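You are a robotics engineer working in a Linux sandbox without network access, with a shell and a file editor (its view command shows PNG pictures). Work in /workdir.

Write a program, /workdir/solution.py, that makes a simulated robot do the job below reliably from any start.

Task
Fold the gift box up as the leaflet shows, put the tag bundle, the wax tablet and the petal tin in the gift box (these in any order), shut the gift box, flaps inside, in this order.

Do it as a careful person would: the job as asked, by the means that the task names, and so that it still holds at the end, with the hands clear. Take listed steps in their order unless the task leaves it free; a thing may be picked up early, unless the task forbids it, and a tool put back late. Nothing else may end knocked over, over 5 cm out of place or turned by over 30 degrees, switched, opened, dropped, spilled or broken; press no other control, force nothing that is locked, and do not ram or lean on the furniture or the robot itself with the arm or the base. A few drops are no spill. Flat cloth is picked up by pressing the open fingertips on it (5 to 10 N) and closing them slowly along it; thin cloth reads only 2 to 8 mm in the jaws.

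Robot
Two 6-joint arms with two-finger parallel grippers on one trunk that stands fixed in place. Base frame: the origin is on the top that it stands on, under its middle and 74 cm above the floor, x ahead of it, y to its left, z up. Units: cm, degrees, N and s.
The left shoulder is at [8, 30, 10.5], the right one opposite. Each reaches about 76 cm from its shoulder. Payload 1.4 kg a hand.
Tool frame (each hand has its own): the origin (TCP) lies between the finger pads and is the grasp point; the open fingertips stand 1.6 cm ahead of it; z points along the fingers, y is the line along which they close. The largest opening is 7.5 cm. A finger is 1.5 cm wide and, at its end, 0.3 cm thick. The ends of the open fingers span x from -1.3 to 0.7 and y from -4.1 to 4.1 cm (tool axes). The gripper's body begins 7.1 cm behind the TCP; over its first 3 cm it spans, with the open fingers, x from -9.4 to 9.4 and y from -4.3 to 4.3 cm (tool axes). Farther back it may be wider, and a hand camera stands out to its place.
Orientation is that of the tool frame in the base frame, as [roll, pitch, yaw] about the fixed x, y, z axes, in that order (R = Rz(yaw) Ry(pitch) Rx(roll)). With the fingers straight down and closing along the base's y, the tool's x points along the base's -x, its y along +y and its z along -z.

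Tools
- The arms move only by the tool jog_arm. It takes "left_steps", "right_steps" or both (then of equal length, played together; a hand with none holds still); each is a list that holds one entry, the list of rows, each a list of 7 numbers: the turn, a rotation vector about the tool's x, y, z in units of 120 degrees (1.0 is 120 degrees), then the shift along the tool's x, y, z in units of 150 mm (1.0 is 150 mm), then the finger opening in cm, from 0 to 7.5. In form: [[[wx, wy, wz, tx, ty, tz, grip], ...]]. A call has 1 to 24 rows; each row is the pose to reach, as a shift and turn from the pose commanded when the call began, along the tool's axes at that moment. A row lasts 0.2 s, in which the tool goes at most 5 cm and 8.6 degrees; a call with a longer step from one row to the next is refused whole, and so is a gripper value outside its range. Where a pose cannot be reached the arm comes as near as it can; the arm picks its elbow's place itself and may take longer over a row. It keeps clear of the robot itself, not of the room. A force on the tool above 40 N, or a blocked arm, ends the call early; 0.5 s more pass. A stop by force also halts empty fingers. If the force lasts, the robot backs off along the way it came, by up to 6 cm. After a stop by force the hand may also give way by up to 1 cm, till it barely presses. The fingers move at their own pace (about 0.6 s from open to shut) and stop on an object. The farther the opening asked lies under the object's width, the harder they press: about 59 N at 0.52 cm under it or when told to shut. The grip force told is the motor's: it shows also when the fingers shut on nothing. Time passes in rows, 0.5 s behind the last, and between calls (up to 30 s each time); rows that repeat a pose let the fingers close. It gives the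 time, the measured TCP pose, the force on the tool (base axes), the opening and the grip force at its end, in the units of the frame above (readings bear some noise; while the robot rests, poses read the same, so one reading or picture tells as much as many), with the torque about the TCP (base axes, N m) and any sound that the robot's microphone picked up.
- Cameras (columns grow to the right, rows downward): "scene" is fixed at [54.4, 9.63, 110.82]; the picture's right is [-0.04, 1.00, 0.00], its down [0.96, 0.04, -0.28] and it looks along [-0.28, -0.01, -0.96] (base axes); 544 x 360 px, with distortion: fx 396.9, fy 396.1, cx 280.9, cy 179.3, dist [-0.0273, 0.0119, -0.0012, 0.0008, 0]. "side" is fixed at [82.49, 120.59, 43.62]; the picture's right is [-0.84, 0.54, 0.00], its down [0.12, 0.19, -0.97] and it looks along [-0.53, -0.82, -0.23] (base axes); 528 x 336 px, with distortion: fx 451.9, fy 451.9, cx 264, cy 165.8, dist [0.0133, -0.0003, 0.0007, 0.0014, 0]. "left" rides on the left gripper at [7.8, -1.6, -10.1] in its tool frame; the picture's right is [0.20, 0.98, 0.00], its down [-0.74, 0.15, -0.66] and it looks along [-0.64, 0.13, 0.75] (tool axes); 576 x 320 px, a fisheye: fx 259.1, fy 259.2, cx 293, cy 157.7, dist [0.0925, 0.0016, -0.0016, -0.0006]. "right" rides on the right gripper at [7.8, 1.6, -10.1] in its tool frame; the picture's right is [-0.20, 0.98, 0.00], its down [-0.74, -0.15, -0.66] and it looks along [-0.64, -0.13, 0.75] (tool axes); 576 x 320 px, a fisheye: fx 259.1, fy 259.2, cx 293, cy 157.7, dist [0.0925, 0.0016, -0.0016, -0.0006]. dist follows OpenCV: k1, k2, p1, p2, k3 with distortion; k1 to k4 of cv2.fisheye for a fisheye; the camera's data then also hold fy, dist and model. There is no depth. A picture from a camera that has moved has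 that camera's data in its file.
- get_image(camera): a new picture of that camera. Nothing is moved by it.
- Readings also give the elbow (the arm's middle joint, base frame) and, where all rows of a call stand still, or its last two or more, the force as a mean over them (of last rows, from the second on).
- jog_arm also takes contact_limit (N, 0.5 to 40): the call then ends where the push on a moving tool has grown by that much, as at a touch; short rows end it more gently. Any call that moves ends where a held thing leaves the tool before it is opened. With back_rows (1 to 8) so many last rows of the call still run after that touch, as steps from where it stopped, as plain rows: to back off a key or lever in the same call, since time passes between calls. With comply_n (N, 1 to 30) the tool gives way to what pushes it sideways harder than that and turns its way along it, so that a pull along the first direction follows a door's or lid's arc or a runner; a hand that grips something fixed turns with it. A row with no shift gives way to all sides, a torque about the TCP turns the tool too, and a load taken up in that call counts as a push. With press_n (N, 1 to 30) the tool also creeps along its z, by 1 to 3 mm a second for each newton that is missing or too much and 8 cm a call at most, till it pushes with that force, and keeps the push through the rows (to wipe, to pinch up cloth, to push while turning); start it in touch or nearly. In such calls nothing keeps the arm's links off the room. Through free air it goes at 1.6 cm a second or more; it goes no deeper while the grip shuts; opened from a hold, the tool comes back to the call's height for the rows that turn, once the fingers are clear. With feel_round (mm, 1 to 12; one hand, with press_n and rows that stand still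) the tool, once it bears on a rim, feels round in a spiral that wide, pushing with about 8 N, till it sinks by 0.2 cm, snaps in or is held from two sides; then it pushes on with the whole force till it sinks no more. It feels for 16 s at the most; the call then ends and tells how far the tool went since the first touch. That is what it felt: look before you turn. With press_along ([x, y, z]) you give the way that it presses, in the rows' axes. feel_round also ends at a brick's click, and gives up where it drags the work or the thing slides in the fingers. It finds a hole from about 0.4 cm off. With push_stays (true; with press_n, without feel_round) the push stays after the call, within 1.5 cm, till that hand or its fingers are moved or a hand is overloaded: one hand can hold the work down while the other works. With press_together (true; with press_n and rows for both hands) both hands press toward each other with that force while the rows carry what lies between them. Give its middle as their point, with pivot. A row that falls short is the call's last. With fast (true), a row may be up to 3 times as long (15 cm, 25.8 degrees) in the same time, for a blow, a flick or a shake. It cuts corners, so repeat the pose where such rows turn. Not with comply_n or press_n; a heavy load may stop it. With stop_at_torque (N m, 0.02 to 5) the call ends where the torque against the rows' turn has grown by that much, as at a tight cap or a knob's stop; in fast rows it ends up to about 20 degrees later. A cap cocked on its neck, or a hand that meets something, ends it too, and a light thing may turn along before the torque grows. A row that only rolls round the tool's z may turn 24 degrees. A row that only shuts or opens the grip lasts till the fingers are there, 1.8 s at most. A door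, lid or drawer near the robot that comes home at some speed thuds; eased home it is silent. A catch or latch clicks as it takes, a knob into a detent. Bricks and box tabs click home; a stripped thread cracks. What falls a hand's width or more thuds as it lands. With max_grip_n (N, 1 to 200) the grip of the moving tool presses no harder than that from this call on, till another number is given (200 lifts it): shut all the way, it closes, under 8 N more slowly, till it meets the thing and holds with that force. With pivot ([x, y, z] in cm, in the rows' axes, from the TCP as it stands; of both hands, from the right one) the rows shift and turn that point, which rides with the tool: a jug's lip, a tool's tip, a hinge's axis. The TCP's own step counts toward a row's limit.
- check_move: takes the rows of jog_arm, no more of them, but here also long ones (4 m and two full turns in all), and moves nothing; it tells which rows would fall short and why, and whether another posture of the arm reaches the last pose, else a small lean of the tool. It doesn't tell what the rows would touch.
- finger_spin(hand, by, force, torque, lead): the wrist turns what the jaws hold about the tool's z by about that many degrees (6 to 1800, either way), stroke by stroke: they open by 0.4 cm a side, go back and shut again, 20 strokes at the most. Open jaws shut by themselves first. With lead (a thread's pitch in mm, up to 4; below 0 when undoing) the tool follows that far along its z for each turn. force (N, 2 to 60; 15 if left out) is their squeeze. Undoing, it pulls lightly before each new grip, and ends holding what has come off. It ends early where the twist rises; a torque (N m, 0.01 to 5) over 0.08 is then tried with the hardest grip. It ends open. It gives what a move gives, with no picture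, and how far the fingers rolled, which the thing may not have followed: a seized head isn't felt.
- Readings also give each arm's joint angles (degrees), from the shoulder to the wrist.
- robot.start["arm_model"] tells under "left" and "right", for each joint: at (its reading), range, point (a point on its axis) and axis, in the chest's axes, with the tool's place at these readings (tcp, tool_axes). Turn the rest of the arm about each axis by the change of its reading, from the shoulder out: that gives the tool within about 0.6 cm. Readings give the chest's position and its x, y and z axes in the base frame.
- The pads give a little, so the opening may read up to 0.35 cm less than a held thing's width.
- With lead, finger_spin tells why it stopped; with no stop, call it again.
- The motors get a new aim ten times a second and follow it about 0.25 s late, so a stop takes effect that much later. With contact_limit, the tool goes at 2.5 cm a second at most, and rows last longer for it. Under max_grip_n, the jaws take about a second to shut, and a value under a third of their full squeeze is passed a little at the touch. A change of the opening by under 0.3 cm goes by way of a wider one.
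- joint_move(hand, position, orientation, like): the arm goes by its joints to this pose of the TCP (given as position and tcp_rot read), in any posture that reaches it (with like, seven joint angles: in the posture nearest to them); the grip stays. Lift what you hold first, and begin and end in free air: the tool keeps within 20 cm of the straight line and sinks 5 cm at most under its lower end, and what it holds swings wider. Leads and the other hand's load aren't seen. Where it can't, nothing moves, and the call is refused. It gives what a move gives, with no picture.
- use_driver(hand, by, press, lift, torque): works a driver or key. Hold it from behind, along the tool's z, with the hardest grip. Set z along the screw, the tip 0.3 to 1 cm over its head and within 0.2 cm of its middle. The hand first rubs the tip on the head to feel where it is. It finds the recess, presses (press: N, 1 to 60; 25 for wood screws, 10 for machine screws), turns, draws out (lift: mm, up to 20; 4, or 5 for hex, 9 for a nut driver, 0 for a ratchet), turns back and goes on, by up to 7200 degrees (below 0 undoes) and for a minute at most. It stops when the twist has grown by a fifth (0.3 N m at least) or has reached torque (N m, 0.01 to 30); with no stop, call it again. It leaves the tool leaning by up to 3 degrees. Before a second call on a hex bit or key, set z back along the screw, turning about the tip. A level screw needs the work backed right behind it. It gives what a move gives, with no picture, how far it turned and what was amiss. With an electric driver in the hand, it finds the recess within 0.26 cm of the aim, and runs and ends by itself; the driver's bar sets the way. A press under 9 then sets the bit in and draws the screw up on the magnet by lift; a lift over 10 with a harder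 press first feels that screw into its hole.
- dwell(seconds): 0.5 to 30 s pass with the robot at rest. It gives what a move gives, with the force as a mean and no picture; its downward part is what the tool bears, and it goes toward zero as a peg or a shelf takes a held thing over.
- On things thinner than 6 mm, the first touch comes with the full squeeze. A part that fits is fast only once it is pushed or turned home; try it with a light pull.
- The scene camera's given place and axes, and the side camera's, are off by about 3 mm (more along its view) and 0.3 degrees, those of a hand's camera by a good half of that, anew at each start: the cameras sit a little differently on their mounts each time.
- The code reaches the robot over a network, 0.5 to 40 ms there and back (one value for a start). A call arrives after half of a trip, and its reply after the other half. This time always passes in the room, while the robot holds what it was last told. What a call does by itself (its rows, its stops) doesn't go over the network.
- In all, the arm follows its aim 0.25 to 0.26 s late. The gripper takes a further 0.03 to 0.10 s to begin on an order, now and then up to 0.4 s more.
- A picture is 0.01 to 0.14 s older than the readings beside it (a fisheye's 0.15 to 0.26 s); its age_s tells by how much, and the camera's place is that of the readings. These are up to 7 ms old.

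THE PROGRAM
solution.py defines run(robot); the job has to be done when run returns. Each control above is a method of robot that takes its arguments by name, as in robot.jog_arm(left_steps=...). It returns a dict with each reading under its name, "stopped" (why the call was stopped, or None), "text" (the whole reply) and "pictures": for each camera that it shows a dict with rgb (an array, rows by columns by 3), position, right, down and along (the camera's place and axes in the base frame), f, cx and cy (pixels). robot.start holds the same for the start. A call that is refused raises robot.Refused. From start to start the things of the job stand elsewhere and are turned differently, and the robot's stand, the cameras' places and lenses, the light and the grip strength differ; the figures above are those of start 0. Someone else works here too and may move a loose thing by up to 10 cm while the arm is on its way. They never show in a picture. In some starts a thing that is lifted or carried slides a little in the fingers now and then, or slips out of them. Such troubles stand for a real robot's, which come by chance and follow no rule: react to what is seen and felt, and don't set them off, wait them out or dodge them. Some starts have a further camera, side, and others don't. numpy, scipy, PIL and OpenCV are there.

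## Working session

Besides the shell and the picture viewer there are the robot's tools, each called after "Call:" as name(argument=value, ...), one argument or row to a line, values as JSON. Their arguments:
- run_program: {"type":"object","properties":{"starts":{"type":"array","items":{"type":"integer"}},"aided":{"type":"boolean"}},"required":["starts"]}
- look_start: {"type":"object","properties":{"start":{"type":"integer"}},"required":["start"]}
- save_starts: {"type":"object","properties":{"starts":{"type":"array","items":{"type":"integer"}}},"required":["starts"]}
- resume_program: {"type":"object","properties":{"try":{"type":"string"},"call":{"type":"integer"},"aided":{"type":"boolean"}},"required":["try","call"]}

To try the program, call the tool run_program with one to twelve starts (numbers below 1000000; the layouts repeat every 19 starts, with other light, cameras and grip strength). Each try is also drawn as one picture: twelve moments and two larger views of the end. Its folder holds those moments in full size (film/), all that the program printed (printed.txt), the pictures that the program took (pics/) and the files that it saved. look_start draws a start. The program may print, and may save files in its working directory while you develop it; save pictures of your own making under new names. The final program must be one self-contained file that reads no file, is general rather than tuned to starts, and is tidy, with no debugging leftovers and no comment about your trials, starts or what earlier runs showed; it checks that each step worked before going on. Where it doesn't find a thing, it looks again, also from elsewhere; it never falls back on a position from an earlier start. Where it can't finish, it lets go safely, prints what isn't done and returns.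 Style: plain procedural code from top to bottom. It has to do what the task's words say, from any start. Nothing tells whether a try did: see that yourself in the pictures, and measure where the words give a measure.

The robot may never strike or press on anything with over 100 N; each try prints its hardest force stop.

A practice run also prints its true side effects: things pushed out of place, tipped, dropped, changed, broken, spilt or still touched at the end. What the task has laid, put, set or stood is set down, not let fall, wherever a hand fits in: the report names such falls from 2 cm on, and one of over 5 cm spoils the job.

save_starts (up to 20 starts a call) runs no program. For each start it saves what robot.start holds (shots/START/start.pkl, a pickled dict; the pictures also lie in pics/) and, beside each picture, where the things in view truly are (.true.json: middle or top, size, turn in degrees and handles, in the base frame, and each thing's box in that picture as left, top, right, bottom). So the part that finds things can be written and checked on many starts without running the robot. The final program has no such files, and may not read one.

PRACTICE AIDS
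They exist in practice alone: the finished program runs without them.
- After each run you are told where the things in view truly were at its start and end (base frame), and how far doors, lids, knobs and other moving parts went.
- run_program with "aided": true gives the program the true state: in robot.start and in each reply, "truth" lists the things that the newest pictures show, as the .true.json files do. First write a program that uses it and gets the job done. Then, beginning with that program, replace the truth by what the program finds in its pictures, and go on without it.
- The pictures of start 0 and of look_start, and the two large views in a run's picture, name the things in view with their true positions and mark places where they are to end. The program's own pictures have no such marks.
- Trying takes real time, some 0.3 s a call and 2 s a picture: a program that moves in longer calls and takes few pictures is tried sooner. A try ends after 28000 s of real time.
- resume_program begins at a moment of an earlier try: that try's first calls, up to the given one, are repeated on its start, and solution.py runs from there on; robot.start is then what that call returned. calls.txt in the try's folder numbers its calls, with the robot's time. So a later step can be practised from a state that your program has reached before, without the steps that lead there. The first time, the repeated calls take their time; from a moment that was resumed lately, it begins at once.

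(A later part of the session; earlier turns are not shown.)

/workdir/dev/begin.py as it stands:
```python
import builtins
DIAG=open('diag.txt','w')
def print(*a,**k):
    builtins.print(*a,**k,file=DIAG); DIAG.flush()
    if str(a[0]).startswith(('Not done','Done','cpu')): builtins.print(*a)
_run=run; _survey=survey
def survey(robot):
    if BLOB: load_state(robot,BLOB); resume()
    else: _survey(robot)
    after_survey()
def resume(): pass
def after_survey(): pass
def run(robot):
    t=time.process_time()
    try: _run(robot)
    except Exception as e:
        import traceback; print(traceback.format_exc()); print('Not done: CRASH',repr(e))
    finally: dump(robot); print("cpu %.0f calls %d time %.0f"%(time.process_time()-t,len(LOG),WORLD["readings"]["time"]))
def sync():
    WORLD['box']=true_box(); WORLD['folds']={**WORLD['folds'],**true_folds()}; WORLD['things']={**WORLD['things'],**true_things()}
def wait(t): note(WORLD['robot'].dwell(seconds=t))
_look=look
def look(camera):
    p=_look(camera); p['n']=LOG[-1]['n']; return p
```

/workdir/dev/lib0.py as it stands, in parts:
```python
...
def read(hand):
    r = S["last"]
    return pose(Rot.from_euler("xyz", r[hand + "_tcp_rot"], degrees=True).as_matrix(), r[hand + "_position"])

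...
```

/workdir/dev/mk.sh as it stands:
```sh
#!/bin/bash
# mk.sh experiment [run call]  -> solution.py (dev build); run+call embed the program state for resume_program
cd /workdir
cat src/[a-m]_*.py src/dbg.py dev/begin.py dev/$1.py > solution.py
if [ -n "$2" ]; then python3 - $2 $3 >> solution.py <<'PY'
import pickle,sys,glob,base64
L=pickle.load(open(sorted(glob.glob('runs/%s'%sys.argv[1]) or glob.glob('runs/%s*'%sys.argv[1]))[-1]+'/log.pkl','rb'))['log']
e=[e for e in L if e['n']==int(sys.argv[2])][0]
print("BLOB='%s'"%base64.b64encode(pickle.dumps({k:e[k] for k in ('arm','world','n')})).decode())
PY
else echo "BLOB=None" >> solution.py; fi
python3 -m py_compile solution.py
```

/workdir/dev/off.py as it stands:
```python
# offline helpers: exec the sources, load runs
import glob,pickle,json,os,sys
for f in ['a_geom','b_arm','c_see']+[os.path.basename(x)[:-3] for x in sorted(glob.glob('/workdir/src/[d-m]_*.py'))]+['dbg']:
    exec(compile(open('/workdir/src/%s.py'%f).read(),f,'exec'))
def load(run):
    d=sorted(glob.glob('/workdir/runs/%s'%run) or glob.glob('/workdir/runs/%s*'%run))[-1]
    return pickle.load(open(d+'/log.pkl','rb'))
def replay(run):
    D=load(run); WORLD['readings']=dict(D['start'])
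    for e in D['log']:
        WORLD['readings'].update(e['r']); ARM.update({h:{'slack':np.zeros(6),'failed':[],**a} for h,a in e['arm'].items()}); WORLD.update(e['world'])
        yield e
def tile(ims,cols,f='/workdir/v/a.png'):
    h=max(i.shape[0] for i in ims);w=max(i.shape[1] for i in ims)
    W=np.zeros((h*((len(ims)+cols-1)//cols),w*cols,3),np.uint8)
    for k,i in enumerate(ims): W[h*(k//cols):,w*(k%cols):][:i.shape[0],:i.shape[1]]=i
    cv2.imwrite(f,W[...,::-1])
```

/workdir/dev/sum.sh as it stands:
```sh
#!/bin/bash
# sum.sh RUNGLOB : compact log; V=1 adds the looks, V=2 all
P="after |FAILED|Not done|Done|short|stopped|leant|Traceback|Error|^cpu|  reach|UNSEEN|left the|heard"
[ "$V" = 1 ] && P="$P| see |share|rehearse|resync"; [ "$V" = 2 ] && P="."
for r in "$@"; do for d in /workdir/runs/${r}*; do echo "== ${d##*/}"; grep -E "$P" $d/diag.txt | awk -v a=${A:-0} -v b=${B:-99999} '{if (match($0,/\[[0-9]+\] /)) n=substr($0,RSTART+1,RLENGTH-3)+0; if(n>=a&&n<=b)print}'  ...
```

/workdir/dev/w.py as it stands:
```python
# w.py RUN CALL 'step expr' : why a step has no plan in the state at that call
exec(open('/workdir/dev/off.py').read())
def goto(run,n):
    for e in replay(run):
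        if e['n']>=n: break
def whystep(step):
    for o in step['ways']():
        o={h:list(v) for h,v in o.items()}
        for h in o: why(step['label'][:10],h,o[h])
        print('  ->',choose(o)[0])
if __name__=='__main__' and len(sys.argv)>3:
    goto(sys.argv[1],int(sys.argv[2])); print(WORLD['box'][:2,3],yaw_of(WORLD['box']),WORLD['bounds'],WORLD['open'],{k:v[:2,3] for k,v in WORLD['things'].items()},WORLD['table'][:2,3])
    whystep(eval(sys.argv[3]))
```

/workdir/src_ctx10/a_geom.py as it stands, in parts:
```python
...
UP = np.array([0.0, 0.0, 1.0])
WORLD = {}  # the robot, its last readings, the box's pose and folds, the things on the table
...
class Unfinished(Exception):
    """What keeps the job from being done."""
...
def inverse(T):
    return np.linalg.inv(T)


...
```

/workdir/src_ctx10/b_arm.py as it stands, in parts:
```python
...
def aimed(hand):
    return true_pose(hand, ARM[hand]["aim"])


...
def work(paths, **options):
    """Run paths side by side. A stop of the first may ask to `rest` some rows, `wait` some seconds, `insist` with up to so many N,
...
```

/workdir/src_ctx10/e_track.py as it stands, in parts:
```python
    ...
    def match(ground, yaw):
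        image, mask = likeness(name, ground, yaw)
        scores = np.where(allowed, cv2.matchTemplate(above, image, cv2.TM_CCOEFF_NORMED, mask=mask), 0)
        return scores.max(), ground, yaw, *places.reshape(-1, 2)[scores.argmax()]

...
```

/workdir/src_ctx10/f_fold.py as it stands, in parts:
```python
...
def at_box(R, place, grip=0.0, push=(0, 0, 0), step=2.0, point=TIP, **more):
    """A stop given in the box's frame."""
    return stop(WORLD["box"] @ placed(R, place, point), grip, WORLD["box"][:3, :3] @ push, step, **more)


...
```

```bash
cd /workdir; cat runs/053_start31/diag.txt | cut -c1-330
```

```text
PLAN x 0.61 | l az-90 dip45 cam90 joints 0.5 itself 1.1 | r az-27 dip75 cam141 | gap 22.2
[271]   1: box(-0.0 0.1 -0.1) FE+=90 FE-=90 BE+=83 BE-=69 S+=89 S-=89 FW=89 WT=82 IW=97 | l tip(6.1 -0.1 8.3) d(0.2 -0.0 0.0) F(-2 2 -2) w3.03
0 True [ 21.26  -7.12 125.69  18.03  66.87 -19.78] [ 21.45  -7.03 125.46  18.62  66.7  -19.61] [('back wall', [28.8, 4.2, 0.2]), ('lid', [25.3, 1.7, 0.2])] [0.19 0.12 0.01] [0.01, -0.07, 0.05]
[272]   1: box(-0.0 0.1 -0.1) | l tip(5.9 -0.4 2.3) d(-0.0 -0.2 0.0) F(0 1 3) w2.21
1 True [ 21.75  -1.39 135.53   2.37  66.8  -19.42] [ 21.45  -1.47 135.29   3.34  66.7  -19.61] [('back wall', [28.8, 4.2, 0.2]), ('lid', [25.3, 1.7, 0.2])] [ 0.1  -0.22  0.02] [0.12, 0.03, 0.01]
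[273]   1: box(-0.0 0.1 -0.1) IW=99 | l tip(6.1 -0.3 2.3) d(0.2 -0.1 0.0) F(-2 0 1) w0.87
2 True [ 21.29  -1.36 135.43   2.51  66.64 -19.69] [ 21.45  -1.47 135.29   3.34  66.7  -19.61] [('back wall', [28.8, 4.2, 0.2]), ('lid', [25.3, 1.7, 0.2])] [0.24 0.   0.04] [0.0, -0.04, 0.06]
[274]   1: box(-1.3 0.8 0.4) tilt8 FW=91 BW=8 | l tip(5.5 -0.2 4.1) d(-0.9 0.6 -1.0) F(3 -3 3) w0.88
3 True [ 29.71  -9.74 139.08   3.78  79.25 -19.67] [ 30.06  -9.79 137.92   3.12  81.28 -21.57] [('back wall', [27.4, 4.0, 0.3]), ('lid', [23.9, 1.4, 0.3])] [-1.04  0.01 -0.94] [-0.67, 0.14, -0.03]
[275]   1: box(-2.7 0.7 -0.0) tilt20 WT=83 IW=97 BW=12 LID=8 | l tip(4.6 -0.2 7.0) d(-1.0 0.5 -1.4) F(4 -3 10) w1.00
4 True [ 44.14 -16.44 141.5    3.11  99.97 -20.69] [ 44.94 -16.4  140.72   1.57 103.82 -24.85] [('back wall', [26.6, 3.3, 0.8]), ('lid', [23.2, 0.7, 0.2])] [-1.08 -0.16 -1.3 ] [-0.51, 1.28, -0.04]
[276]   1: box(-4.7 0.1 -3.0) tilt33 BE-=70 WT=85 IW=96 BW=13 LID=20 | l tip(3.7 -0.2 9.7) d(-1.0 -0.3 -1.1) F(3 3 18) w1.23
5 True [ 60.88 -16.25 143.22  -2.6  123.15 -26.09] [ 61.32 -16.03 143.04  -3.58 127.72 -29.86] [('back wall', [25.6, 2.2, 1.6]), ('lid', [22.2, 0.0, 0.1])] [-0.62 -0.75 -1.  ] [-0.43, 2.07, -0.42]
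[277]   1: box(-7.1 -0.4 -3.0) tilt52 BE-=72 BW=14 LID=38 | l tip(1.9 -0.4 13.4) d(-0.6 -1.0 1.0) F(0 5 22) w1.64
6 True [ 78.27  -6.94 146.27 -25.55 151.15 -45.34] [ 78.24  -5.33 146.54 -22.78 153.8  -44.12] [('back wall', [25.2, 1.1, 2.8]), ('lid', [22.3, -0.8, 0.1])] [ 0.03 -1.07  1.02] [0.12, 2.4, -0.85]
   [278] stopped in row 8 (left hand): the force on the tool passed its limit at 42 N (the readings are from after the stop); the commanded pose is now the measured one
[278]   1: box(-8.5 -0.5 -2.0) tilt76 BE-=74 WT=81 IW=100 BW=16 LID=59 | l tip(-0.6 -0.3 16.5) d(0.0 0.0 0.0) F(-3 1 10) w1.49
7 False [ 87.18  12.11 149.57 -83.87 164.42 -91.65] [ 87.18  12.11 149.57 -83.87 164.42 -91.65] [('back wall', [26.2, 1.3, 4.1]), ('lid', [24.4, 0.0, 0.4])] [0. 0. 0.] [0.62, 1.49, 0.27]
Not done: exp.
cpu 0 calls 8 time 828
```

```bash
cd /workdir; for d in runs/04[4-9]_start* runs/05[02]_start*; do [ -f $d/diag.txt ] || continue; echo "${d##*/} seen $(grep -oE 'see [A-Z+,-]*BE[+-].* BE[+-]=[0-9-]+' $d/diag.txt | grep -oE 'BE[+-]=[0-9-]+$' | tr '\n' ' ') true $(grep -E 'after lock' $d/diag.txt | tail -1| grep -oE 'BE[+-]=[0-9]+' | tr '\n' ' ') back $(grep 'after raise the back' $d/diag.txt | grep -oE '(BW|LID)=[0-9]+' | tr '\n' ' ')"; done | grep 'true B' | sed 's/BE//g'; V=2 W=200 dev/sum.sh 052_start31 | grep -B14 'see S-,BE-'
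```

```text
048_start2 seen +=82 -=82  true +=82 -=81  back BW=35 
048_start5 seen +=82 -=82  true +=82 -=82  back BW=20 BW=15 BW=19 
048_start7 seen +=82 -=83  true +=82 -=82  back 
050_start0 seen +=82 -=83  true +=82 -=82  back 
050_start21 seen +=81 -=82  true +=81 -=82  back BW=19 BW=16 BW=18 BW=16 
050_start23 seen +=83 -=82  true +=83 -=82  back 
050_start24 seen +=82 -=82  true +=81 -=82  back 
050_start25 seen +=82 -=83  true +=82 -=82  back BW=19 
050_start30 seen +=82 -=82  true +=81 -=82  back 
050_start32 seen +=82 -=82  true +=82 -=82  back 
050_start34 seen +=82 -=82  true +=82 -=82  back BW=21 BW=15 BW=19 BW=39 
052_start0 seen +=81 -=83  true +=80 -=83  back 
052_start20 seen +=81 -=83  true +=81 -=82  back 
052_start21 seen +=82 -=83  true +=82 -=83  back 
052_start22 seen +=83 -=81  true +=82 -=82  back BW=43 
052_start25 seen +=81 -=83  true +=81 -=82  back 
052_start26 seen +=83 -=82  true +=82 -=82  back 
052_start27 seen +=82 -=83  true +=82 -=82  back 
052_start28 seen +=81 -=82  true +=81 -=82  back 
052_start31 seen +=84 -=77  true +=83 -=69  back LID=16 LID=17 LID=20 LID=22 
052_start37 seen +=83 -=83  true +=83 -=82  back 
[158] 14: box(.3 -.2 -1.3) | l tip(6.4 -4.7 6.4) d(.0 .1 -.4) F(-1 0 -3) w2.02
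[165] see S-,FE- .97 S-=88 FE-=83 sll(-.1 -.1 .3) slr(.0 -.2 -.3) ERR box(-.05 -.23 .0) BE- 0/-12
[165] turn an ear in: box(.1 .2 -.0) BE-=-12 
PLAN turn an ear in 3.08 | l az6 dip75 cam179 joints .8 fingers .5 | r az23 dip50 cam-75 itself .9 | gap 1.3
 rehearse [32.64 9.32] 42 [] [1.1 .1 .9 .8]
 rehearse [30.52 10.52] 45 [0.6] [1.2 .1 .9 .8]
PLAN turn an ear in 3.08 | l az6 dip75 cam179 joints .8 fingers .5 | r az23 dip50 cam-75 itself .9 | gap 1.3
[171] see .95 sll(-.3 -.0 -.0) slr(.1 .1 -.1) ERR box(-.03 -.26 -.2) BE- 0/-12
[173] 2: box(.2 .3 .2) | l tip(-8.4 -9.3 1.7) d(.3 .1 -.5) F(-1 -4 1) w4.00
[174] 3: box(.2 .3 .2) BE-=-1 | l tip(-8.6 -9.4 1.7) d(.1 -.0 -.5) F(-0 -9 2) w0.21
[176] 10: box(.6 -1.0 -2.9) tilt1 BE-=127 BW=-5 LID=4 | l tip(-4.7 -7.4 1.8) d(-.5 -.7 -.4) F(-5 5 -4) w0.26
[178] 13: box(.6 -1.1 -3.2) tilt1 BW=-3 LID=2 | l tip(-6.7 -7.0 1.8) d(-.1 -1.1 -.4) F(2 -7 -2) w0.20
[179] 14: box(.6 -1.1 -3.2) tilt1 BE-=77 BW=-2 | l tip(-6.5 -5.7 1.8) d(.1 .2 -.4) F(1 -2 -2) w2.03
[180] 15: box(.6 -1.1 -3.2) tilt1 | l tip(-6.7 -4.7 6.3) d(.1 .1 -.3) F(0 2 -3) w2.03
[188] see S-,BE- .98 S-=90 BE-=77 moved(.3 -1.4 -3.0) sll(-.1 -.0 .1) slr(.2 -.1 -.4) ERR box(-.04 -.30 -.0)
```

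```bash
cd /workdir; V=2 A=188 B=214 W=200 dev/sum.sh 052_start31 | grep -E 'BE|PLAN'; grep -h -B1 'stopped.*40 N\|stopped.* 4[0-9] N' runs/052_start{26,37}/diag.txt | cut -c1-200; V=1 W=200 dev/sum.sh 052_start37 | tail -32
```

```text
[188] see S-,BE- .98 S-=90 BE-=77 moved(.3 -1.4 -3.0) sll(-.1 -.0 .1) slr(.2 -.1 -.4) ERR box(-.04 -.30 -.0)
[188] turn an ear in: box(.0 .3 .0) BE-=77 BW=-1
PLAN raise front wall .20 | l az-90 dip40 cam180 | r az11 dip62 cam-121 | gap 6.2
[209] raise front wall: box(-.0 .2 -.2) BE-=77 FW=52 WT=1 IW=1
PLAN crease front wall's top 2.40 | l az-90 dip45 cam90 joints .9 fingers .7 | r az10 dip62 cam-170 | gap 2.9
[50]   5: box(6.2 5.4 0.5) | l tip(-0.0 8.4 -0.1) d(0.3 1.1 -0.4) F(-5 1 5) | r tip(-0.5 -7.6 0.2) d(0.6 0.1 -0.1) F(-5 -6 8)
   [51] stopped in row 7 (right hand): the force on the tool passed its limit at 40 N (the readings are from after the stop); the commanded pose is now the measured one
--
[64]   5: box(5.1 11.2 5.3) | l tip(-0.6 8.5 -0.1) d(0.3 0.7 -0.4) F(1 -6 9) | r tip(-0.7 -7.0 0.4) d(0.4 0.2 0.1) F(-4 -9 12)
   [65] stopped in row 8 (right hand): the force on the tool passed its limit at 40 N (the readings are from after the stop); the commanded pose is now the measured one
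 rehearse [21. -8.] -90 [0.2] [0.9 .6]
 rehearse [23. -4.] -82 [0.2] [0.8 .6]
 rehearse [22. -5.] -65 [0.2] [0.6]
 rehearse [23. 9.] 90 [0.2] [0.6 .8]
 rehearse [22. 11.] 103 [0.2] [0.6]
 rehearse [21. 8.] 90 [0.2] [0.6 .8]
 rehearse [23. 4.] 82 [0.2] [0.6 .7]
[336] see .98 sll(.1 -.2 .3) ERR box(.14 -.15 .2)
[344] see box .93 sll(-.2 -.0 .1) ERR box(-.09 -.25 -.2)
[344] move: box(.1 .2 .2) BW=42
[350] see .89 slr(-.3 -.2 -.4) sll(-.2 -.1 .4) ERR box(-.07 -.34 -.1)
[365] see W+ .93 W+=86 slr(.0 .0 .1) sll(-.2 -.1 .3) ERR box(-.11 -.43 -.4)
[365] turn a wing in: box(.1 .4 .4) BW=44 LID=-2
[370] see .93 slr(-.1 -.2 .1) sll(-.1 -.1 .3) ERR box(-.21 -.26 .1)
[385] see W- .88 W-=90 slr(.1 -.1 .3) sll(.0 -.2 .2) ERR box(-.11 -.36 -.1)
[385] turn a wing in: box(.1 .4 .1) BW=42 FLAP=-1 W-=86
 rehearse [23. -9.] -90 [0.4] [1.6]
 rehearse [ 22. -11.] -103 [] [0.9]
 rehearse [21. -8.] -90 [0.4] [2.]
 rehearse [19. -9.] -105 [0.5] [0.9]
[388] see .88 slr(-.1 -.1 -.2) ERR box(-.16 -.31 -.2)
[398] see box .93 slr(-.1 .0 -.1) ERR box(.11 .20 .0)
[398] move: box(-.1 -.2 -.0) FLAP=-1 W+=85 W-=86
[403] see .96 sll(.1 -.0 .1) slr(-.1 .1 .1) ERR box(.03 .25 .3)
[417] see FLAP .94 FLAP=74 sll(.1 .0 -.2) slr(-.1 .2 .1) ERR box(.05 .21 -.5)
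[417] turn flap in: box(-.0 -.2 .5) FLAP=73 W+=85 W-=86
[420] see wax .89 slr(.0 .0 .0) ERR box(.03 .25 -.3) wax(-.1 -.1 -3)
[430] see wax .90 slr(-.2 .2 -.1) ERR box(.12 .18 .3) wax(.3 -.3 -2)
[430] put wax tablet in: box(-.1 -.2 -.3) FLAP=73 W+=85 W-=86
[433] see tag .87 slr(.0 .0 .0) ERR box(.08 .22 .4) tag(.1 .0 3)
Not done: could not put tag bundle in.
cpu 489 calls 434 time 1338
```

```bash
cd /workdir; V=2 A=430 W=200 dev/sum.sh 052_start37; export OMP_NUM_THREADS=1; python3 dev/w.py 052_start37 430 'fetching("tag bundle")'; python3 dev/w.py 052_start37 434 'fetching("tag bundle")';  python3 dev/w.py 052_start37 434 'packing("tag bundle")'; ls runs/052_start37/pics | head -3
```

```text
== 052_start37
[430] see wax .90 slr(-.2 .2 -.1) ERR box(.12 .18 .3) wax(.3 -.3 -2)
[430] put wax tablet in: box(-.1 -.2 -.3) FLAP=73 W+=85 W-=86
PLAN put tag bundle in 2.82 | r az43 dip75 cam-137 itself .1 fingers .4 | l az101 dip67 cam-78 joints 1.4 | gap 27.4
[433] see tag .87 slr(.0 .0 .0) ERR box(.08 .22 .4) tag(.1 .0 3)
PLAN put tag bundle in inf
PLAN slide tag bundle into open inf
PLAN put tag bundle in inf
PLAN slide tag bundle into open inf
PLAN put tag bundle in inf
Not done: could not put tag bundle in.
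cpu 489 calls 434 time 1338
[18.9  -8.74] -105.08061891056735 (np.float64(-37.9744146324105), np.float64(-61.5), np.float64(89.02)) {1: np.True_, -1: np.False_} {'tag bundle': array([ 14.25, -48.  ]), 'wax tablet': array([13.64, -7.12]), 'petal tin': array([24.  , 23.75])} [30.97  0.  ]
WHY slide the  l 0.2 c=0.00  [ 0  9 76 74 89  0] [ 0  9 76 74 89  0]
WHY slide the  l 0.2 c=0.40  [-19   9  76  74  89   0] [-19   9  76  74  89   0]
  -> inf
WHY slide the  r 0.3 c=0.00  [ 0 10 73 76 89  0] [ 0 10 73 76 89  0]
WHY slide the  r 0.3 c=0.40  [-19  10  73  76  89   0] [-19  10  73  76  89   0]
  -> inf
[18.63 -8.69] -104.56725169892088 (np.float64(-37.9744146324105), np.float64(-61.5), np.float64(89.02)) {1: np.True_, -1: np.False_} {'tag bundle': array([ 13.75, -47.75]), 'wax tablet': array([13.85, -6.36]), 'petal tin': array([24.  , 23.75])} [30.97  0.  ]
WHY slide the  l 0.2 c=0.00  [ 0  9 76 74 89  0] [ 0  9 76 74 89  0]
WHY slide the  l 0.2 c=0.40  [-19   9  76  74  89   0] [-19   9  76  74  89   0]
  -> inf
WHY slide the  r 0.3 c=0.00  [ 0 10 73 76 89  0] [ 0 10 73 76 89  0]
WHY slide the  r 0.3 c=0.40  [-19  10  73  76  89   0] [-19  10  73  76  89   0]
  -> inf
[18.63 -8.69] -104.56725169892088 (np.float64(-37.9744146324105), np.float64(-61.5), np.float64(89.02)) {1: np.True_, -1: np.False_} {'tag bundle': array([ 13.75, -47.75]), 'wax tablet': array([13.85, -6.36]), 'petal tin': array([24.  , 23.75])} [30.97  0.  ]
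WHY put the ta r 14.1 c=0.34 itself -0.1 fingers 0.4 [-64 -20 130  57  90   1] [ 47  -4 114  58  83 -25]
WHY put the ta r 14.6 c=0.04 walls -0.3 fingers 0.5 [-64  -5 119  68  90   1] [ 51   8 102  71  90 -21]
WHY put the ta l 0.2 c=0.00  [ 0  9 76 74 89  0] [ 0  9 76 74 89  0]
WHY put the ta l 0.2 c=0.40  [-19   9  76  74  89   0] [-19   9  76  74  89   0]
  -> inf
WHY put the ta l 175.7 c=0.20 joints -13.0 table -10.0 lag -51.0 itself -3.2 things -0.2 palm -2.1 fingers 0.5 [  84  128  -99  155   90 -156] [  84  132  -99  151   90 -156]
WHY put the ta l 180.5 c=0.10 joints -13.0 table -10.8 lag -51.0 itself -3.2 things -0.0 palm -2.6 fingers 0.5 [ 82 129 -99 154  90  21] [ 82 133 -99 150  90  21]
WHY put the ta r 0.3 c=0.00  [ 0 10 73 76 89  0] [ 0 10 73 76 89  0]
WHY put the ta r 0.3 c=0.40  [-19  10  73  76  89   0] [-19  10  73  76  89   0]
  -> inf
000_left.json
000_left.png
000_right.json
```

```bash
cd /workdir; cat > dev/x21.py <<'E'
def after_survey():
    h='right'; R=(inverse(WORLD['box'])@aimed(h))[:3,:3]
    seq=[(5.9,1.0,1.5,0),(5.9,2.2,1.5,0),(5.9,2.2,0.2,0),(5.9,2.2,0.78,0),(5.9,1.6,0.78,10),(5.9,1.0,0.78,18),(6.1,0.6,0.78,22),(5.9,0.8,0.78,0)]
    path=[at_box(R,[x,0,z],g,-d*UP,rest=1) for x,z,g,d in seq]
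    for s in path:
        work({h:[s]},max_grip_n=200); print('   ff',WORLD['readings'][h+'_finger_force'])
    raise Unfinished('exp')
E
dev/mk.sh x21 052_start21 291
```

```text
(no output)
```

Call:
resume_program(
  try="052_start21",
  call=291,
  aided=true,
)

```text
start 21: the program ran to its end; ended at 876 s after 8 calls; force stops 0; side effects: gift box is still touched; gift box front is still touched; gift box inner is still touched; picture: runs/054_start21/film.png
truly, at the start (base frame, cm): gift box middle [16.7, 13.4, 0.2], turned 93.0 degrees; tag bundle middle [22.4, -10.7, 0.8], turned -106.0 degrees; gift box inside top [16.6, 13.4, 0.3], turned 93.0 degrees; wax tablet middle [0.9, -9.8, 0.8], turned -106.0 degrees; petal tin middle [17.5, 41.4, 0.9], turned -114.0 degrees; gift box right front ear middle [24.8, 25.1, 0.2], turned to -0.0 degrees (shut 90.0, open 0.0); gift box inner wall middle [30.1, 14.0, 0.2], turned to -0.0 degrees (shut 90.0, open 0.0); gift box wall top middle [27.6, 13.9, 0.2], turned to -0.0 degrees (shut 90.0, open 0.0); gift box front wall middle [25.2, 13.8, 0.2], turned to -0.0 degrees (shut 90.0, open 0.0); gift box right side middle [16.2, 24.7, 0.2], turned to 0.0 degrees (shut 90.0, open 0.0); gift box left front ear middle [25.9, 2.5, 0.2], turned to -0.0 degrees (shut 90.0, open 0.0); gift box right back ear middle [7.9, 24.3, 0.2], turned to 0.0 degrees (shut 90.0, open 0.0); gift box left side middle [17.3, 2.1, 0.2], turned to 0.0 degrees (shut 90.0, open 0.0); gift box back wall middle [8.3, 13.0, 0.2], turned to -0.0 degrees (shut 90.0, open 0.0); gift box right lid wing middle [-0.3, 22.9, 0.2], turned to 0.0 degrees (shut 90.0, open 0.0); gift box left back ear middle [8.9, 1.7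, 0.2], turned to 0.0 degrees (shut 90.0, open 0.0)
truly, at the end (base frame, cm): gift box middle [29.6, 0.0, 0.1], turned 88.0 degrees; tag bundle middle [25.6, -22.6, 0.8], turned -105.0 degrees; gift box inside top [29.4, 0.0, 0.3], turned 88.0 degrees; wax tablet middle [0.9, -9.8, 0.8], turned -106.0 degrees; petal tin middle [17.5, 41.4, 0.9], turned -114.0 degrees; gift box front wall middle [35.8, -0.2, 2.3], turned to 89.8 degrees (shut 90.0, open 0.0); gift box inner wall middle [35.2, -0.2, 2.5], turned to 107.4 degrees (shut 90.0, open 0.0); gift box wall top middle [35.5, -0.2, 4.5], turned to 72.8 degrees (shut 90.0, open 0.0); gift box right back ear middle [23.5, 6.9, 2.4], turned to 82.1 degrees (shut 90.0, open 0.0); gift box back wall middle [21.1, 0.2, 0.2], turned to 0.2 degrees (shut 90.0, open 0.0); gift box left front ear middle [35.3, -6.7, 2.4], turned to 89.6 degrees (shut 90.0, open 0.0); gift box right front ear middle [35.7, 6.3, 2.4], turned to 89.6 degrees (shut 90.0, open 0.0); gift box right side middle [29.8, 9.2, 2.3], turned to 88.3 degrees (shut 90.0, open 0.0); gift box left back ear middle [23.2, -6.6, 2.4], turned to 82.8 degrees (shut 90.0, open 0.0); gift box left side middle [29.3, -9.2, 2.3], turned to 88.3 degrees (shut 90.0, open 0.0); gift box lid middle [13.2, 0.4, 0.2], turned to -0.2 degrees (shut 90.0, open 0.0)
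truly, parts that move: gift box right front ear turns from 90 (shut) to 0 (open) degrees: -0 at the start, -21.3 to 140.3 on the way, 89.6 at the end; gift box inner wall turns from 90 (shut) to 0 (open) degrees: -0 at the start, -1.4 to 118.5 on the way, 107.4 at the end; gift box wall top turns from 90 (shut) to 0 (open) degrees: -0 at the start, -0 to 97.3 on the way, 72.8 at the end; gift box front wall turns from 90 (shut) to 0 (open) degrees: -0 at the start, -0 to 91.5 on the way, 89.8 at the end; gift box right side turns from 90 (shut) to 0 (open) degrees: 0 at the start, 0 to 143.6 on the way, 88.3 at the end; gift box left front ear turns from 90 (shut) to 0 (open) degrees: -0 at the start, -19.2 to 139.6 on the way, 89.6 at the end; gift box right back ear turns from 90 (shut) to 0 (open) degrees: 0 at the start, -21.2 to 139.5 on the way, 82.1 at the end; gift box left side turns from 90 (shut) to 0 (open) degrees: 0 at the start, 0 to 142.8 on the way, 88.3 at the end
Not done: exp.
cpu 0 calls 8 time 876
```

```bash
cd /workdir; cat runs/054_start21/diag.txt | cut -c1-200
```

```text
[292]   1: FE+=90 FE-=90 BE+=82 BE-=83 S+=88 S-=88 FW=89 WT=62 IW=110 | r tip(5.5 -0.1 0.7) d(-0.3 -0.1 -0.3) F(-2 -1 -0) w1.56
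   ff 1.9
[293]   1: IW=108 | r tip(5.7 -0.2 1.3) d(-0.1 -0.2 -0.9) F(-1 -0 -5) w1.57
   ff 2.0
[294]   1: WT=66 IW=114 | r tip(5.9 -0.2 1.3) d(0.1 -0.2 -0.9) F(0 2 -8) w0.83
   ff 49.1
[295]   1: | r tip(5.8 -0.1 1.3) d(-0.0 -0.1 -0.9) F(-0 -1 -8) w0.92
   ff 9.6
[296]   1: | r tip(5.9 -0.4 1.1) d(0.1 -0.4 -0.5) F(3 3 10) w0.92
   ff 10.1
[297]   1: WT=72 IW=108 | r tip(5.7 -0.4 0.3) d(-0.2 -0.4 -0.7) F(-0 -1 15) w0.93
   ff 10.1
[298]   1: | r tip(5.9 -0.6 0.2) d(-0.1 -0.5 -0.4) F(-4 -2 20) w0.93
   ff 10.5
[299]   1: | r tip(5.8 -0.1 0.6) d(0.0 -0.1 -0.3) F(7 4 -1) w0.93
   ff 9.8
Not done: exp.
cpu 0 calls 8 time 876
```

```bash
cd /workdir; cat > dev/x21.py <<'E'
def after_survey():
    h='right'; R=(inverse(WORLD['box'])@aimed(h))[:3,:3]
    for g,F in ((0.72,28),(0.66,33)):
        seq=[(5.9,1.0,1.5,0),(5.9,2.4,1.5,-4),(5.9,2.2,0.2,0),(5.9,2.2,g,0),(5.9,1.6,g,F*.5),(5.9,1.0,g,F*.8),(6.1,0.6,g,F),(5.7,0.6,g,F),(5.9,0.8,g,0)]
        path=[at_box(R,[x,0,z],g,-d*UP,rest=1) for x,z,g,d in seq]
        for s in path:
            work({h:[s]},max_grip_n=200); print('   ff',WORLD['readings'][h+'_finger_force'])
        if WORLD['clicks']>1: break
    raise Unfinished('exp')
E
dev/mk.sh x21 052_start21 291
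```

```text
(no output)
```

Call:
resume_program(
  try="052_start21",
  call=291,
  aided=true,
)

```text
start 21: the program ran to its end; ended at 892 s after 20 calls; force stops 1, the hardest at 40 N; side effects: gift box front is still touched; gift box inner is still touched; picture: runs/055_start21/film.png
truly, at the start (base frame, cm): gift box middle [16.7, 13.4, 0.2], turned 93.0 degrees; tag bundle middle [22.4, -10.7, 0.8], turned -106.0 degrees; gift box inside top [16.6, 13.4, 0.3], turned 93.0 degrees; wax tablet middle [0.9, -9.8, 0.8], turned -106.0 degrees; petal tin middle [17.5, 41.4, 0.9], turned -114.0 degrees; gift box right front ear middle [24.8, 25.1, 0.2], turned to -0.0 degrees (shut 90.0, open 0.0); gift box inner wall middle [30.1, 14.0, 0.2], turned to -0.0 degrees (shut 90.0, open 0.0); gift box wall top middle [27.6, 13.9, 0.2], turned to -0.0 degrees (shut 90.0, open 0.0); gift box front wall middle [25.2, 13.8, 0.2], turned to -0.0 degrees (shut 90.0, open 0.0); gift box right side middle [16.2, 24.7, 0.2], turned to 0.0 degrees (shut 90.0, open 0.0); gift box left front ear middle [25.9, 2.5, 0.2], turned to -0.0 degrees (shut 90.0, open 0.0); gift box right back ear middle [7.9, 24.3, 0.2], turned to 0.0 degrees (shut 90.0, open 0.0); gift box left side middle [17.3, 2.1, 0.2], turned to 0.0 degrees (shut 90.0, open 0.0); gift box back wall middle [8.3, 13.0, 0.2], turned to -0.0 degrees (shut 90.0, open 0.0); gift box right lid wing middle [-0.3, 22.9, 0.2], turned to 0.0 degrees (shut 90.0, open 0.0); gift box left back ear middle [8.9, 1.7, 0.2], turned to 0.0 degrees (shut 90.0, open 0.0)
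truly, at the end (base frame, cm): gift box middle [29.8, 0.1, 0.3], turned 89.0 degrees; tag bundle middle [25.6, -22.6, 0.8], turned -105.0 degrees; gift box inside top [29.7, 0.1, 0.4], turned 89.0 degrees; wax tablet middle [0.9, -9.8, 0.8], turned -106.0 degrees; petal tin middle [17.5, 41.4, 0.9], turned -114.0 degrees; gift box wall top middle [36.0, 0.0, 4.3], turned to 63.8 degrees (shut 90.0, open 0.0); gift box inner wall middle [35.6, 0.0, 2.3], turned to 115.9 degrees (shut 90.0, open 0.0); gift box front wall middle [36.2, 0.0, 2.0], turned to 90.6 degrees (shut 90.0, open 0.0); gift box right back ear middle [23.9, 7.1, 3.0], turned to 82.1 degrees (shut 90.0, open 0.0); gift box back wall middle [21.4, 0.3, 0.8], turned to -2.7 degrees (shut 90.0, open 0.0); gift box left front ear middle [35.7, -6.5, 2.1], turned to 90.0 degrees (shut 90.0, open 0.0); gift box right side middle [30.2, 9.3, 2.4], turned to 88.1 degrees (shut 90.0, open 0.0); gift box left back ear middle [23.6, -6.5, 3.0], turned to 82.8 degrees (shut 90.0, open 0.0); gift box left side middle [29.8, -9.1, 2.5], turned to 88.1 degrees (shut 90.0, open 0.0); gift box lid middle [13.5, 0.5, 0.9], turned to -2.2 degrees (shut 90.0, open 0.0); gift box right lid wing middle [13.5, 10.8, 0.9], turned to 0.4 degrees (shut 90.0, open 0.0)
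truly, parts that move: gift box right front ear turns from 90 (shut) to 0 (open) degrees: -0 at the start, -0 to -0 on the way, -0 at the end; gift box inner wall turns from 90 (shut) to 0 (open) degrees: -0 at the start, -0 to 115.9 on the way, 115.9 at the end; gift box wall top turns from 90 (shut) to 0 (open) degrees: -0 at the start, -0 to 69.9 on the way, 63.8 at the end; gift box front wall turns from 90 (shut) to 0 (open) degrees: -0 at the start, -0 to 90.6 on the way, 90.6 at the end; gift box right side turns from 90 (shut) to 0 (open) degrees: 0 at the start, 0 to 88.2 on the way, 88.1 at the end; gift box left front ear turns from 90 (shut) to 0 (open) degrees: -0 at the start, -0 to 90 on the way, 90 at the end; gift box right back ear turns from 90 (shut) to 0 (open) degrees: 0 at the start, 0 to 82.1 on the way, 82.1 at the end; gift box left side turns from 90 (shut) to 0 (open) degrees: 0 at the start, 0 to 88.2 on the way, 88.1 at the end
Not done: exp.
cpu 0 calls 20 time 892
```

```bash
cd /workdir; cat runs/055_start21/diag.txt | tr '\n' '~' | sed 's/~   ff/ ff/g' | tr '~' '\n' | cut -c1-200
```

```text
[292]   1: FE-=90 BE+=82 BE-=83 S+=88 S-=88 FW=89 WT=62 IW=109 | r tip(5.5 -0.1 0.7) d(-0.3 -0.1 -0.3) F(-2 -3 -1) w1.56 ff 2.0
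[293]   1: WT=61 IW=107 | r tip(5.7 -0.1 2.1) d(-0.1 -0.0 -0.3) F(-0 -1 -7) w1.57 ff 2.5
[294]   1: FW=90 WT=66 IW=114 | r tip(6.0 -0.1 2.1) d(0.2 -0.1 -0.1) F(6 7 2) w0.86 ff 42.9
[295]   1: | r tip(5.8 0.0 2.1) d(-0.0 0.1 -0.1) F(-3 -4 -2) w0.86 ff 42.9
[296]   1: | r tip(5.9 -0.3 1.8) d(0.1 -0.3 0.2) F(2 2 20) w0.86 ff 42.7
[297]   1: | r tip(5.6 -0.5 1.1) d(-0.3 -0.4 0.1) F(1 2 28) w0.86 ff 42.7
[298]   1: | r tip(5.7 -0.7 1.0) d(-0.3 -0.7 0.4) F(-1 0 34) w0.86 ff 43.1
[299]   1: box(0.1 0.1 -0.4) | r tip(5.4 -0.5 1.0) d(-0.2 -0.5 0.4) F(4 1 33) w0.87 ff 43.4
[300]   1: box(0.2 0.1 -0.2) | r tip(5.9 -0.1 2.0) d(0.2 -0.0 1.2) F(-6 -5 3) w0.86 ff 43.0
[301]   1: box(0.2 0.1 -0.2) FW=90 IW=104 | r tip(5.5 0.0 1.2) d(-0.2 0.1 0.2) F(1 -1 3) w1.71 ff 2.5
[302]   1: box(0.2 0.2 -0.3) WT=63 IW=105 | r tip(5.8 -0.1 2.4) d(0.1 0.0 -0.0) F(-0 0 -7) w1.53 ff 2.0
[303]   1: box(0.2 0.2 -0.3) WT=67 IW=113 | r tip(5.9 -0.1 2.3) d(0.2 0.0 0.1) F(4 5 3) w0.84 ff 42.9
[304]   1: box(0.2 0.2 -0.3) | r tip(5.9 -0.1 2.3) d(0.2 0.0 0.1) F(6 6 2) w0.84 ff 43.0
[305]   1: box(0.2 0.2 -0.3) FW=90 | r tip(5.8 -0.4 1.8) d(0.1 -0.3 0.2) F(1 1 22) w0.84 ff 42.8
[306]   1: box(0.2 0.2 -0.3) | r tip(5.6 -0.6 1.2) d(-0.2 -0.5 0.2) F(2 0 32) w0.84 ff 42.9
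   [307] stopped in row 3 (right hand): the arm was blocked; the commanded pose is now the measured one
   [308] stopped in row 4 (right hand): the force on the tool passed its limit at 40 N (the readings are from after the stop); the commanded pose is now the measured one
[308]   1: box(0.2 0.2 -0.3) tilt1 | r tip(6.0 -0.1 2.1) d(0.0 0.0 0.0) F(0 -0 6) w0.89 ff 13.5
   [309] stopped in row 8 (right hand): the arm was blocked; the commanded pose is now the measured one
   [310] stopped in row 4 (right hand): the arm was blocked; the commanded pose is now the measured one
[310]   1: box(0.3 0.2 -0.6) tilt8 WT=70 IW=110 BW=-3 LID=-2 | r tip(6.2 0.0 1.4) d(0.0 0.0 0.0) F(-0 -2 9) w1.13 ff 29.7
[311]   1: box(0.4 0.3 -0.1) tilt4 WT=64 IW=116 | r tip(6.0 0.1 1.7) d(0.4 0.3 0.9) F(-3 -6 6) w0.97 ff 20.9
Not done: exp.
cpu 0 calls 20 time 892
```

```bash
cd /workdir; cat > dev/x21.py <<'E'
def after_survey():
    h='right'; R=(inverse(WORLD['box'])@aimed(h))[:3,:3]
    for g,F in ((0.76,22),(0.70,26)):
        seq=[(5.9,1.0,1.5,0),(5.9,2.4,1.5,-4),(5.9,2.2,g,0),(5.9,1.6,g,F*.6),(5.9,1.0,g,F*.9),(6.1,0.6,g,F),(5.7,0.6,g,F),(5.9,0.8,g,0)]
        path=[at_box(R,[x,0,z],g,-d*UP,rest=1) for x,z,g,d in seq]
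        for s in path:
            work({h:[s]},max_grip_n=200); print('   ff',WORLD['readings'][h+'_finger_force'])
        if WORLD['clicks']>1: break
    raise Unfinished('exp')
E
dev/mk.sh x21 052_start21 291; cat > dev/d.sh <<'E'
cat /workdir/runs/$(ls /workdir/runs | tail -1)/diag.txt | tr '\n' '~' | sed 's/~   ff/ ff/g' | tr '~' '\n' | cut -c1-${W:-170}
E
```

```text
(no output)
```

Call:
resume_program(
  try="052_start21",
  call=291,
  aided=true,
)

```text
start 21: the program ran to its end; ended at 885 s after 16 calls; force stops 0; side effects: gift box is still touched; gift box front is still touched; gift box inner is still touched; picture: runs/056_start21/film.png
truly, at the start (base frame, cm): gift box middle [16.7, 13.4, 0.2], turned 93.0 degrees; tag bundle middle [22.4, -10.7, 0.8], turned -106.0 degrees; gift box inside top [16.6, 13.4, 0.3], turned 93.0 degrees; wax tablet middle [0.9, -9.8, 0.8], turned -106.0 degrees; petal tin middle [17.5, 41.4, 0.9], turned -114.0 degrees; gift box right front ear middle [24.8, 25.1, 0.2], turned to -0.0 degrees (shut 90.0, open 0.0); gift box inner wall middle [30.1, 14.0, 0.2], turned to -0.0 degrees (shut 90.0, open 0.0); gift box wall top middle [27.6, 13.9, 0.2], turned to -0.0 degrees (shut 90.0, open 0.0); gift box front wall middle [25.2, 13.8, 0.2], turned to -0.0 degrees (shut 90.0, open 0.0); gift box right side middle [16.2, 24.7, 0.2], turned to 0.0 degrees (shut 90.0, open 0.0); gift box left front ear middle [25.9, 2.5, 0.2], turned to -0.0 degrees (shut 90.0, open 0.0); gift box right back ear middle [7.9, 24.3, 0.2], turned to 0.0 degrees (shut 90.0, open 0.0); gift box left side middle [17.3, 2.1, 0.2], turned to 0.0 degrees (shut 90.0, open 0.0); gift box back wall middle [8.3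, 13.0, 0.2], turned to -0.0 degrees (shut 90.0, open 0.0); gift box right lid wing middle [-0.3, 22.9, 0.2], turned to 0.0 degrees (shut 90.0, open 0.0); gift box left back ear middle [8.9, 1.7, 0.2], turned to 0.0 degrees (shut 90.0, open 0.0)
truly, at the end (base frame, cm): gift box middle [29.7, 0.1, 0.1], turned 89.0 degrees; tag bundle middle [25.6, -22.6, 0.8], turned -105.0 degrees; gift box inside top [29.6, 0.1, 0.3], turned 89.0 degrees; wax tablet middle [0.9, -9.8, 0.8], turned -106.0 degrees; petal tin middle [17.5, 41.4, 0.9], turned -114.0 degrees; gift box wall top middle [35.6, 0.0, 4.5], turned to 73.1 degrees (shut 90.0, open 0.0); gift box inner wall middle [35.3, 0.0, 2.5], turned to 107.1 degrees (shut 90.0, open 0.0); gift box front wall middle [36.0, 0.0, 2.3], turned to 90.4 degrees (shut 90.0, open 0.0); gift box right back ear middle [23.6, 7.0, 2.4], turned to 82.1 degrees (shut 90.0, open 0.0); gift box back wall middle [21.3, 0.3, 0.2], turned to 0.1 degrees (shut 90.0, open 0.0); gift box left front ear middle [35.5, -6.5, 2.4], turned to 89.8 degrees (shut 90.0, open 0.0); gift box right side middle [29.9, 9.3, 2.3], turned to 88.4 degrees (shut 90.0, open 0.0); gift box left back ear middle [23.4, -6.6, 2.4], turned to 82.8 degrees (shut 90.0, open 0.0); gift box left side middle [29.6, -9.1, 2.3], turned to 88.4 degrees (shut 90.0, open 0.0); gift box lid middle [13.4, 0.4, 0.2], turned to -0.2 degrees (shut 90.0, open 0.0); gift box right lid wing middle [13.4, 10.7, 0.2], turned to 0.5 degrees (shut 90.0, open 0.0)
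truly, parts that move: gift box right front ear turns from 90 (shut) to 0 (open) degrees: -0 at the start, -0 to -0 on the way, -0 at the end; gift box inner wall turns from 90 (shut) to 0 (open) degrees: -0 at the start, -0 to 114.1 on the way, 107.1 at the end; gift box wall top turns from 90 (shut) to 0 (open) degrees: -0 at the start, -0 to 73.6 on the way, 73.1 at the end; gift box front wall turns from 90 (shut) to 0 (open) degrees: -0 at the start, -0 to 90.6 on the way, 90.4 at the end; gift box right side turns from 90 (shut) to 0 (open) degrees: 0 at the start, 0 to 88.4 on the way, 88.4 at the end; gift box left front ear turns from 90 (shut) to 0 (open) degrees: -0 at the start, -0 to 90 on the way, 89.8 at the end; gift box right back ear turns from 90 (shut) to 0 (open) degrees: 0 at the start, 0 to 82.1 on the way, 82.1 at the end; gift box left side turns from 90 (shut) to 0 (open) degrees: 0 at the start, 0 to 88.4 on the way, 88.4 at the end
Not done: exp.
cpu 0 calls 16 time 885
```

```bash
cd /workdir; sh dev/d.sh
```

```text
[292]   1: FE-=90 BE+=82 BE-=83 S+=88 S-=88 FW=89 WT=62 IW=109 | r tip(5.5 -0.1 0.7) d(-0.3 -0.1 -0.3) F(-2 -3 -1) w1.56 ff 2.0
[293]   1: WT=61 IW=107 | r tip(5.7 -0.1 2.1) d(-0.1 -0.0 -0.3) F(-0 -1 -7) w1.57 ff 2.5
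[294]   1: FW=90 WT=66 IW=114 | r tip(5.9 -0.1 2.2) d(0.1 -0.1 -0.0) F(6 5 2) w0.91 ff 21.7
[295]   1: | r tip(5.8 -0.2 1.9) d(-0.0 -0.1 0.3) F(2 -0 19) w0.91 ff 21.1
[296]   1: WT=68 IW=112 | r tip(5.7 -0.5 1.3) d(-0.1 -0.5 0.3) F(0 0 25) w0.91 ff 22.0
[297]   1: box(0.1 0.1 -0.2) WT=71 IW=109 | r tip(5.6 -0.5 1.1) d(-0.4 -0.4 0.4) F(-2 -2 28) w0.92 ff 22.1
[298]   1: box(0.1 0.2 -0.1) WT=73 IW=107 | r tip(5.5 -0.4 0.9) d(-0.1 -0.3 0.3) F(2 -1 28) w0.90 ff 23.9
[299]   1: box(0.2 0.2 -0.1) | r tip(5.9 -0.1 1.8) d(0.2 0.1 1.0) F(-4 -4 4) w0.87 ff 22.4
[300]   1: box(0.2 0.2 -0.1) IW=106 | r tip(5.5 -0.2 0.9) d(-0.2 -0.0 -0.1) F(2 -0 3) w1.51 ff 0.1
[301]   1: box(0.2 0.2 -0.1) | r tip(6.2 0.3 3.1) d(0.4 0.4 0.7) F(1 1 -3) w1.51 ff 0.3
[302]   1: box(0.2 0.2 -0.1) WT=72 IW=108 | r tip(6.0 0.1 3.0) d(0.2 0.3 0.8) F(2 1 6) w0.86 ff 36.7
[303]   1: box(0.2 0.2 -0.1) | r tip(5.7 -0.0 2.6) d(0.0 0.1 1.0) F(-1 -1 23) w0.86 ff 36.5
[304]   1: box(0.2 0.2 -0.1) | r tip(5.7 -0.3 2.0) d(0.0 -0.1 1.0) F(-0 0 32) w0.86 ff 37.4
[305]   1: box(0.2 0.2 -0.1) tilt1 | r tip(5.7 -0.3 1.9) d(-0.1 -0.1 1.3) F(0 0 35) w0.86 ff 37.1
[306]   1: box(0.3 0.2 -0.1) tilt1 WT=73 IW=107 | r tip(5.5 -0.1 1.9) d(0.1 0.1 1.3) F(4 -1 37) w0.89 ff 37.9
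[307]   1: box(0.3 0.2 0.3) | r tip(6.0 0.1 2.9) d(0.3 0.4 2.1) F(-6 -5 8) w0.85 ff 37.3
Not done: exp.
cpu 0 calls 16 time 885
```

```bash
cd /workdir; for d in runs/04[0-9]_start* runs/05[02]_start*; do [ -f $d/diag.txt ] || continue; python3 - $d <<'E'
import sys,re
L=open(sys.argv[1]+'/diag.txt').read().split('\n')
on=False;out=''
for l in L:
    if l.startswith('PLAN lock'): on=True
    if 'after lock' in l: break
    if on:
        m=re.match(r'\[\d+\] +(\d+):',l)
        if m and 5<=int(m[1])<=18:
            g=lambda k:(re.search(' '+k+r'=(-?\d+)',l) or [0,''])[1]
            if g('WT') or g('IW'): out+=' %s:%s/%s'%(m[1],g('WT'),g('IW'))
        if 'heard' in l: out+=' CLICK%d'%l.count('click')
if out: print(sys.argv[1][5:].replace('_start','s'),out)
E
done | cut -c1-150 | tail -32
```

```text
048s0  5:13/62 6:17/80 7:/83 8:16/85 9:/87 10:29/127 11:34/128 12:52/124 13:56/122 14:58/ 16:57/ 17:59/120
048s2  5:60/12 6:77/16 7:86/21 8:97/36 9:/48 10:/58 11:87/73 12:70/110 15:/108 17:80/101 CLICK2
048s5  5:/10 6:/19 7:98/22 8:/35 9:/49 10:/57 11:82/80 12:70/110 15:/108 16:77/103 17:79/101 CLICK2
048s7  5:54/10 6:/20 7:85/27 8:98/38 9:/54 10:93/66 11:75/94 12:70/110 16:71/109 17:80/100 CLICK2
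050s0  5:52/7 6:/15 7:62/37 8:98/43 9:96/53 10:88/74 11:74/95 12:70/110 15:/109 16:77/103 CLICK2
050s21  5:58/6 6:60/13 7:85/16 8:99/36 9:98/52 10:92/67 11:76/92 12:71/109 15:74/107 CLICK2 16:82/99
050s23  5:54/9 6:/21 7:98/25 8:/33 9:/47 10:97/54 11:91/67 12:69/109 13:70/ 16:78/102 17:80/100 CLICK2
050s24  5:53/6 6:/14 7:87/20 8:98/32 9:97/53 10:/61 11:73/96 12:70/110 15:71/109 16:74/106 CLICK2 17:80/99 18:/100
050s25  5:57/6 6:/13 7:96/19 8:58/80 9:63/86 10:69/92 11:74/97 12:70/110 16:80/101 CLICK2
050s30  5:57/5 6:/13 7:78/19 8:98/33 9:97/54 10:93/66 11:70/108 12:71/ 14:/110 15:70/108 18:/109 CLICK2
050s32  5:54/5 6:/11 7:62/30 8:97/38 9:96/52 10:94/65 11:70/108 12:/110 15:72/106
050s34  5:58/5 6:60/14 7:98/15 8:/30 9:63/86 10:77/84 11:/90 12:70/110 15:/109 17:74/106 CLICK2
052s0  5:/5 6:/11 7:98/17 8:94/44 9:96/50 10:77/84 11:74/92 12:70/111 15:70/110 16:77/103 17:78/102 CLICK2
052s20  5:56/8 6:/17 7:64/39 8:97/ 9:96/52 10:76/85 11:77/91 12:70/111 16:71/109 17:73/108 18:74/106 CLICK2
052s21  5:63/5 6:/12 7:97/15 8:49/86 9:18/118 10:59/100 11:61/110 12:64/116 15:66/114 16:69/111
052s25  5:56/7 6:/14 7:61/41 8:97/ 9:/49 10:81/77 11:72/95 12:70/110 15:71/109 CLICK2 16:80/101
052s26  5:54/6 6:/12 7:59/32 8:65/34 9:98/51 10:95/64 11:74/95 12:69/111 15:71/110 16:72/108 17:76/104 CLICK2
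052s27  5:57/8 6:/16 7:97/18 8:75/71 9:85/65 10:76/84 11:/92 12:69/111 15:/108 16:75/105 17:76/104 CLICK2
052s28  5:55/6 6:/13 7:68/25 8:98/36 9:/46 10:97/55 11:93/64 12:69/111 15:/104 18:/109 CLICK2
052s31  5:65/7 6:80/11 7:99/15 8:/30 9:98/48 10:/59 11:80/84 12:70/110 15:/108 CLICK2 17:82/98
052s37  5:66/6 6:/11 7:98/16 8:99/28 9:/50 10:98/58 11:82/82 12:70/110 15:/108 CLICK2
```

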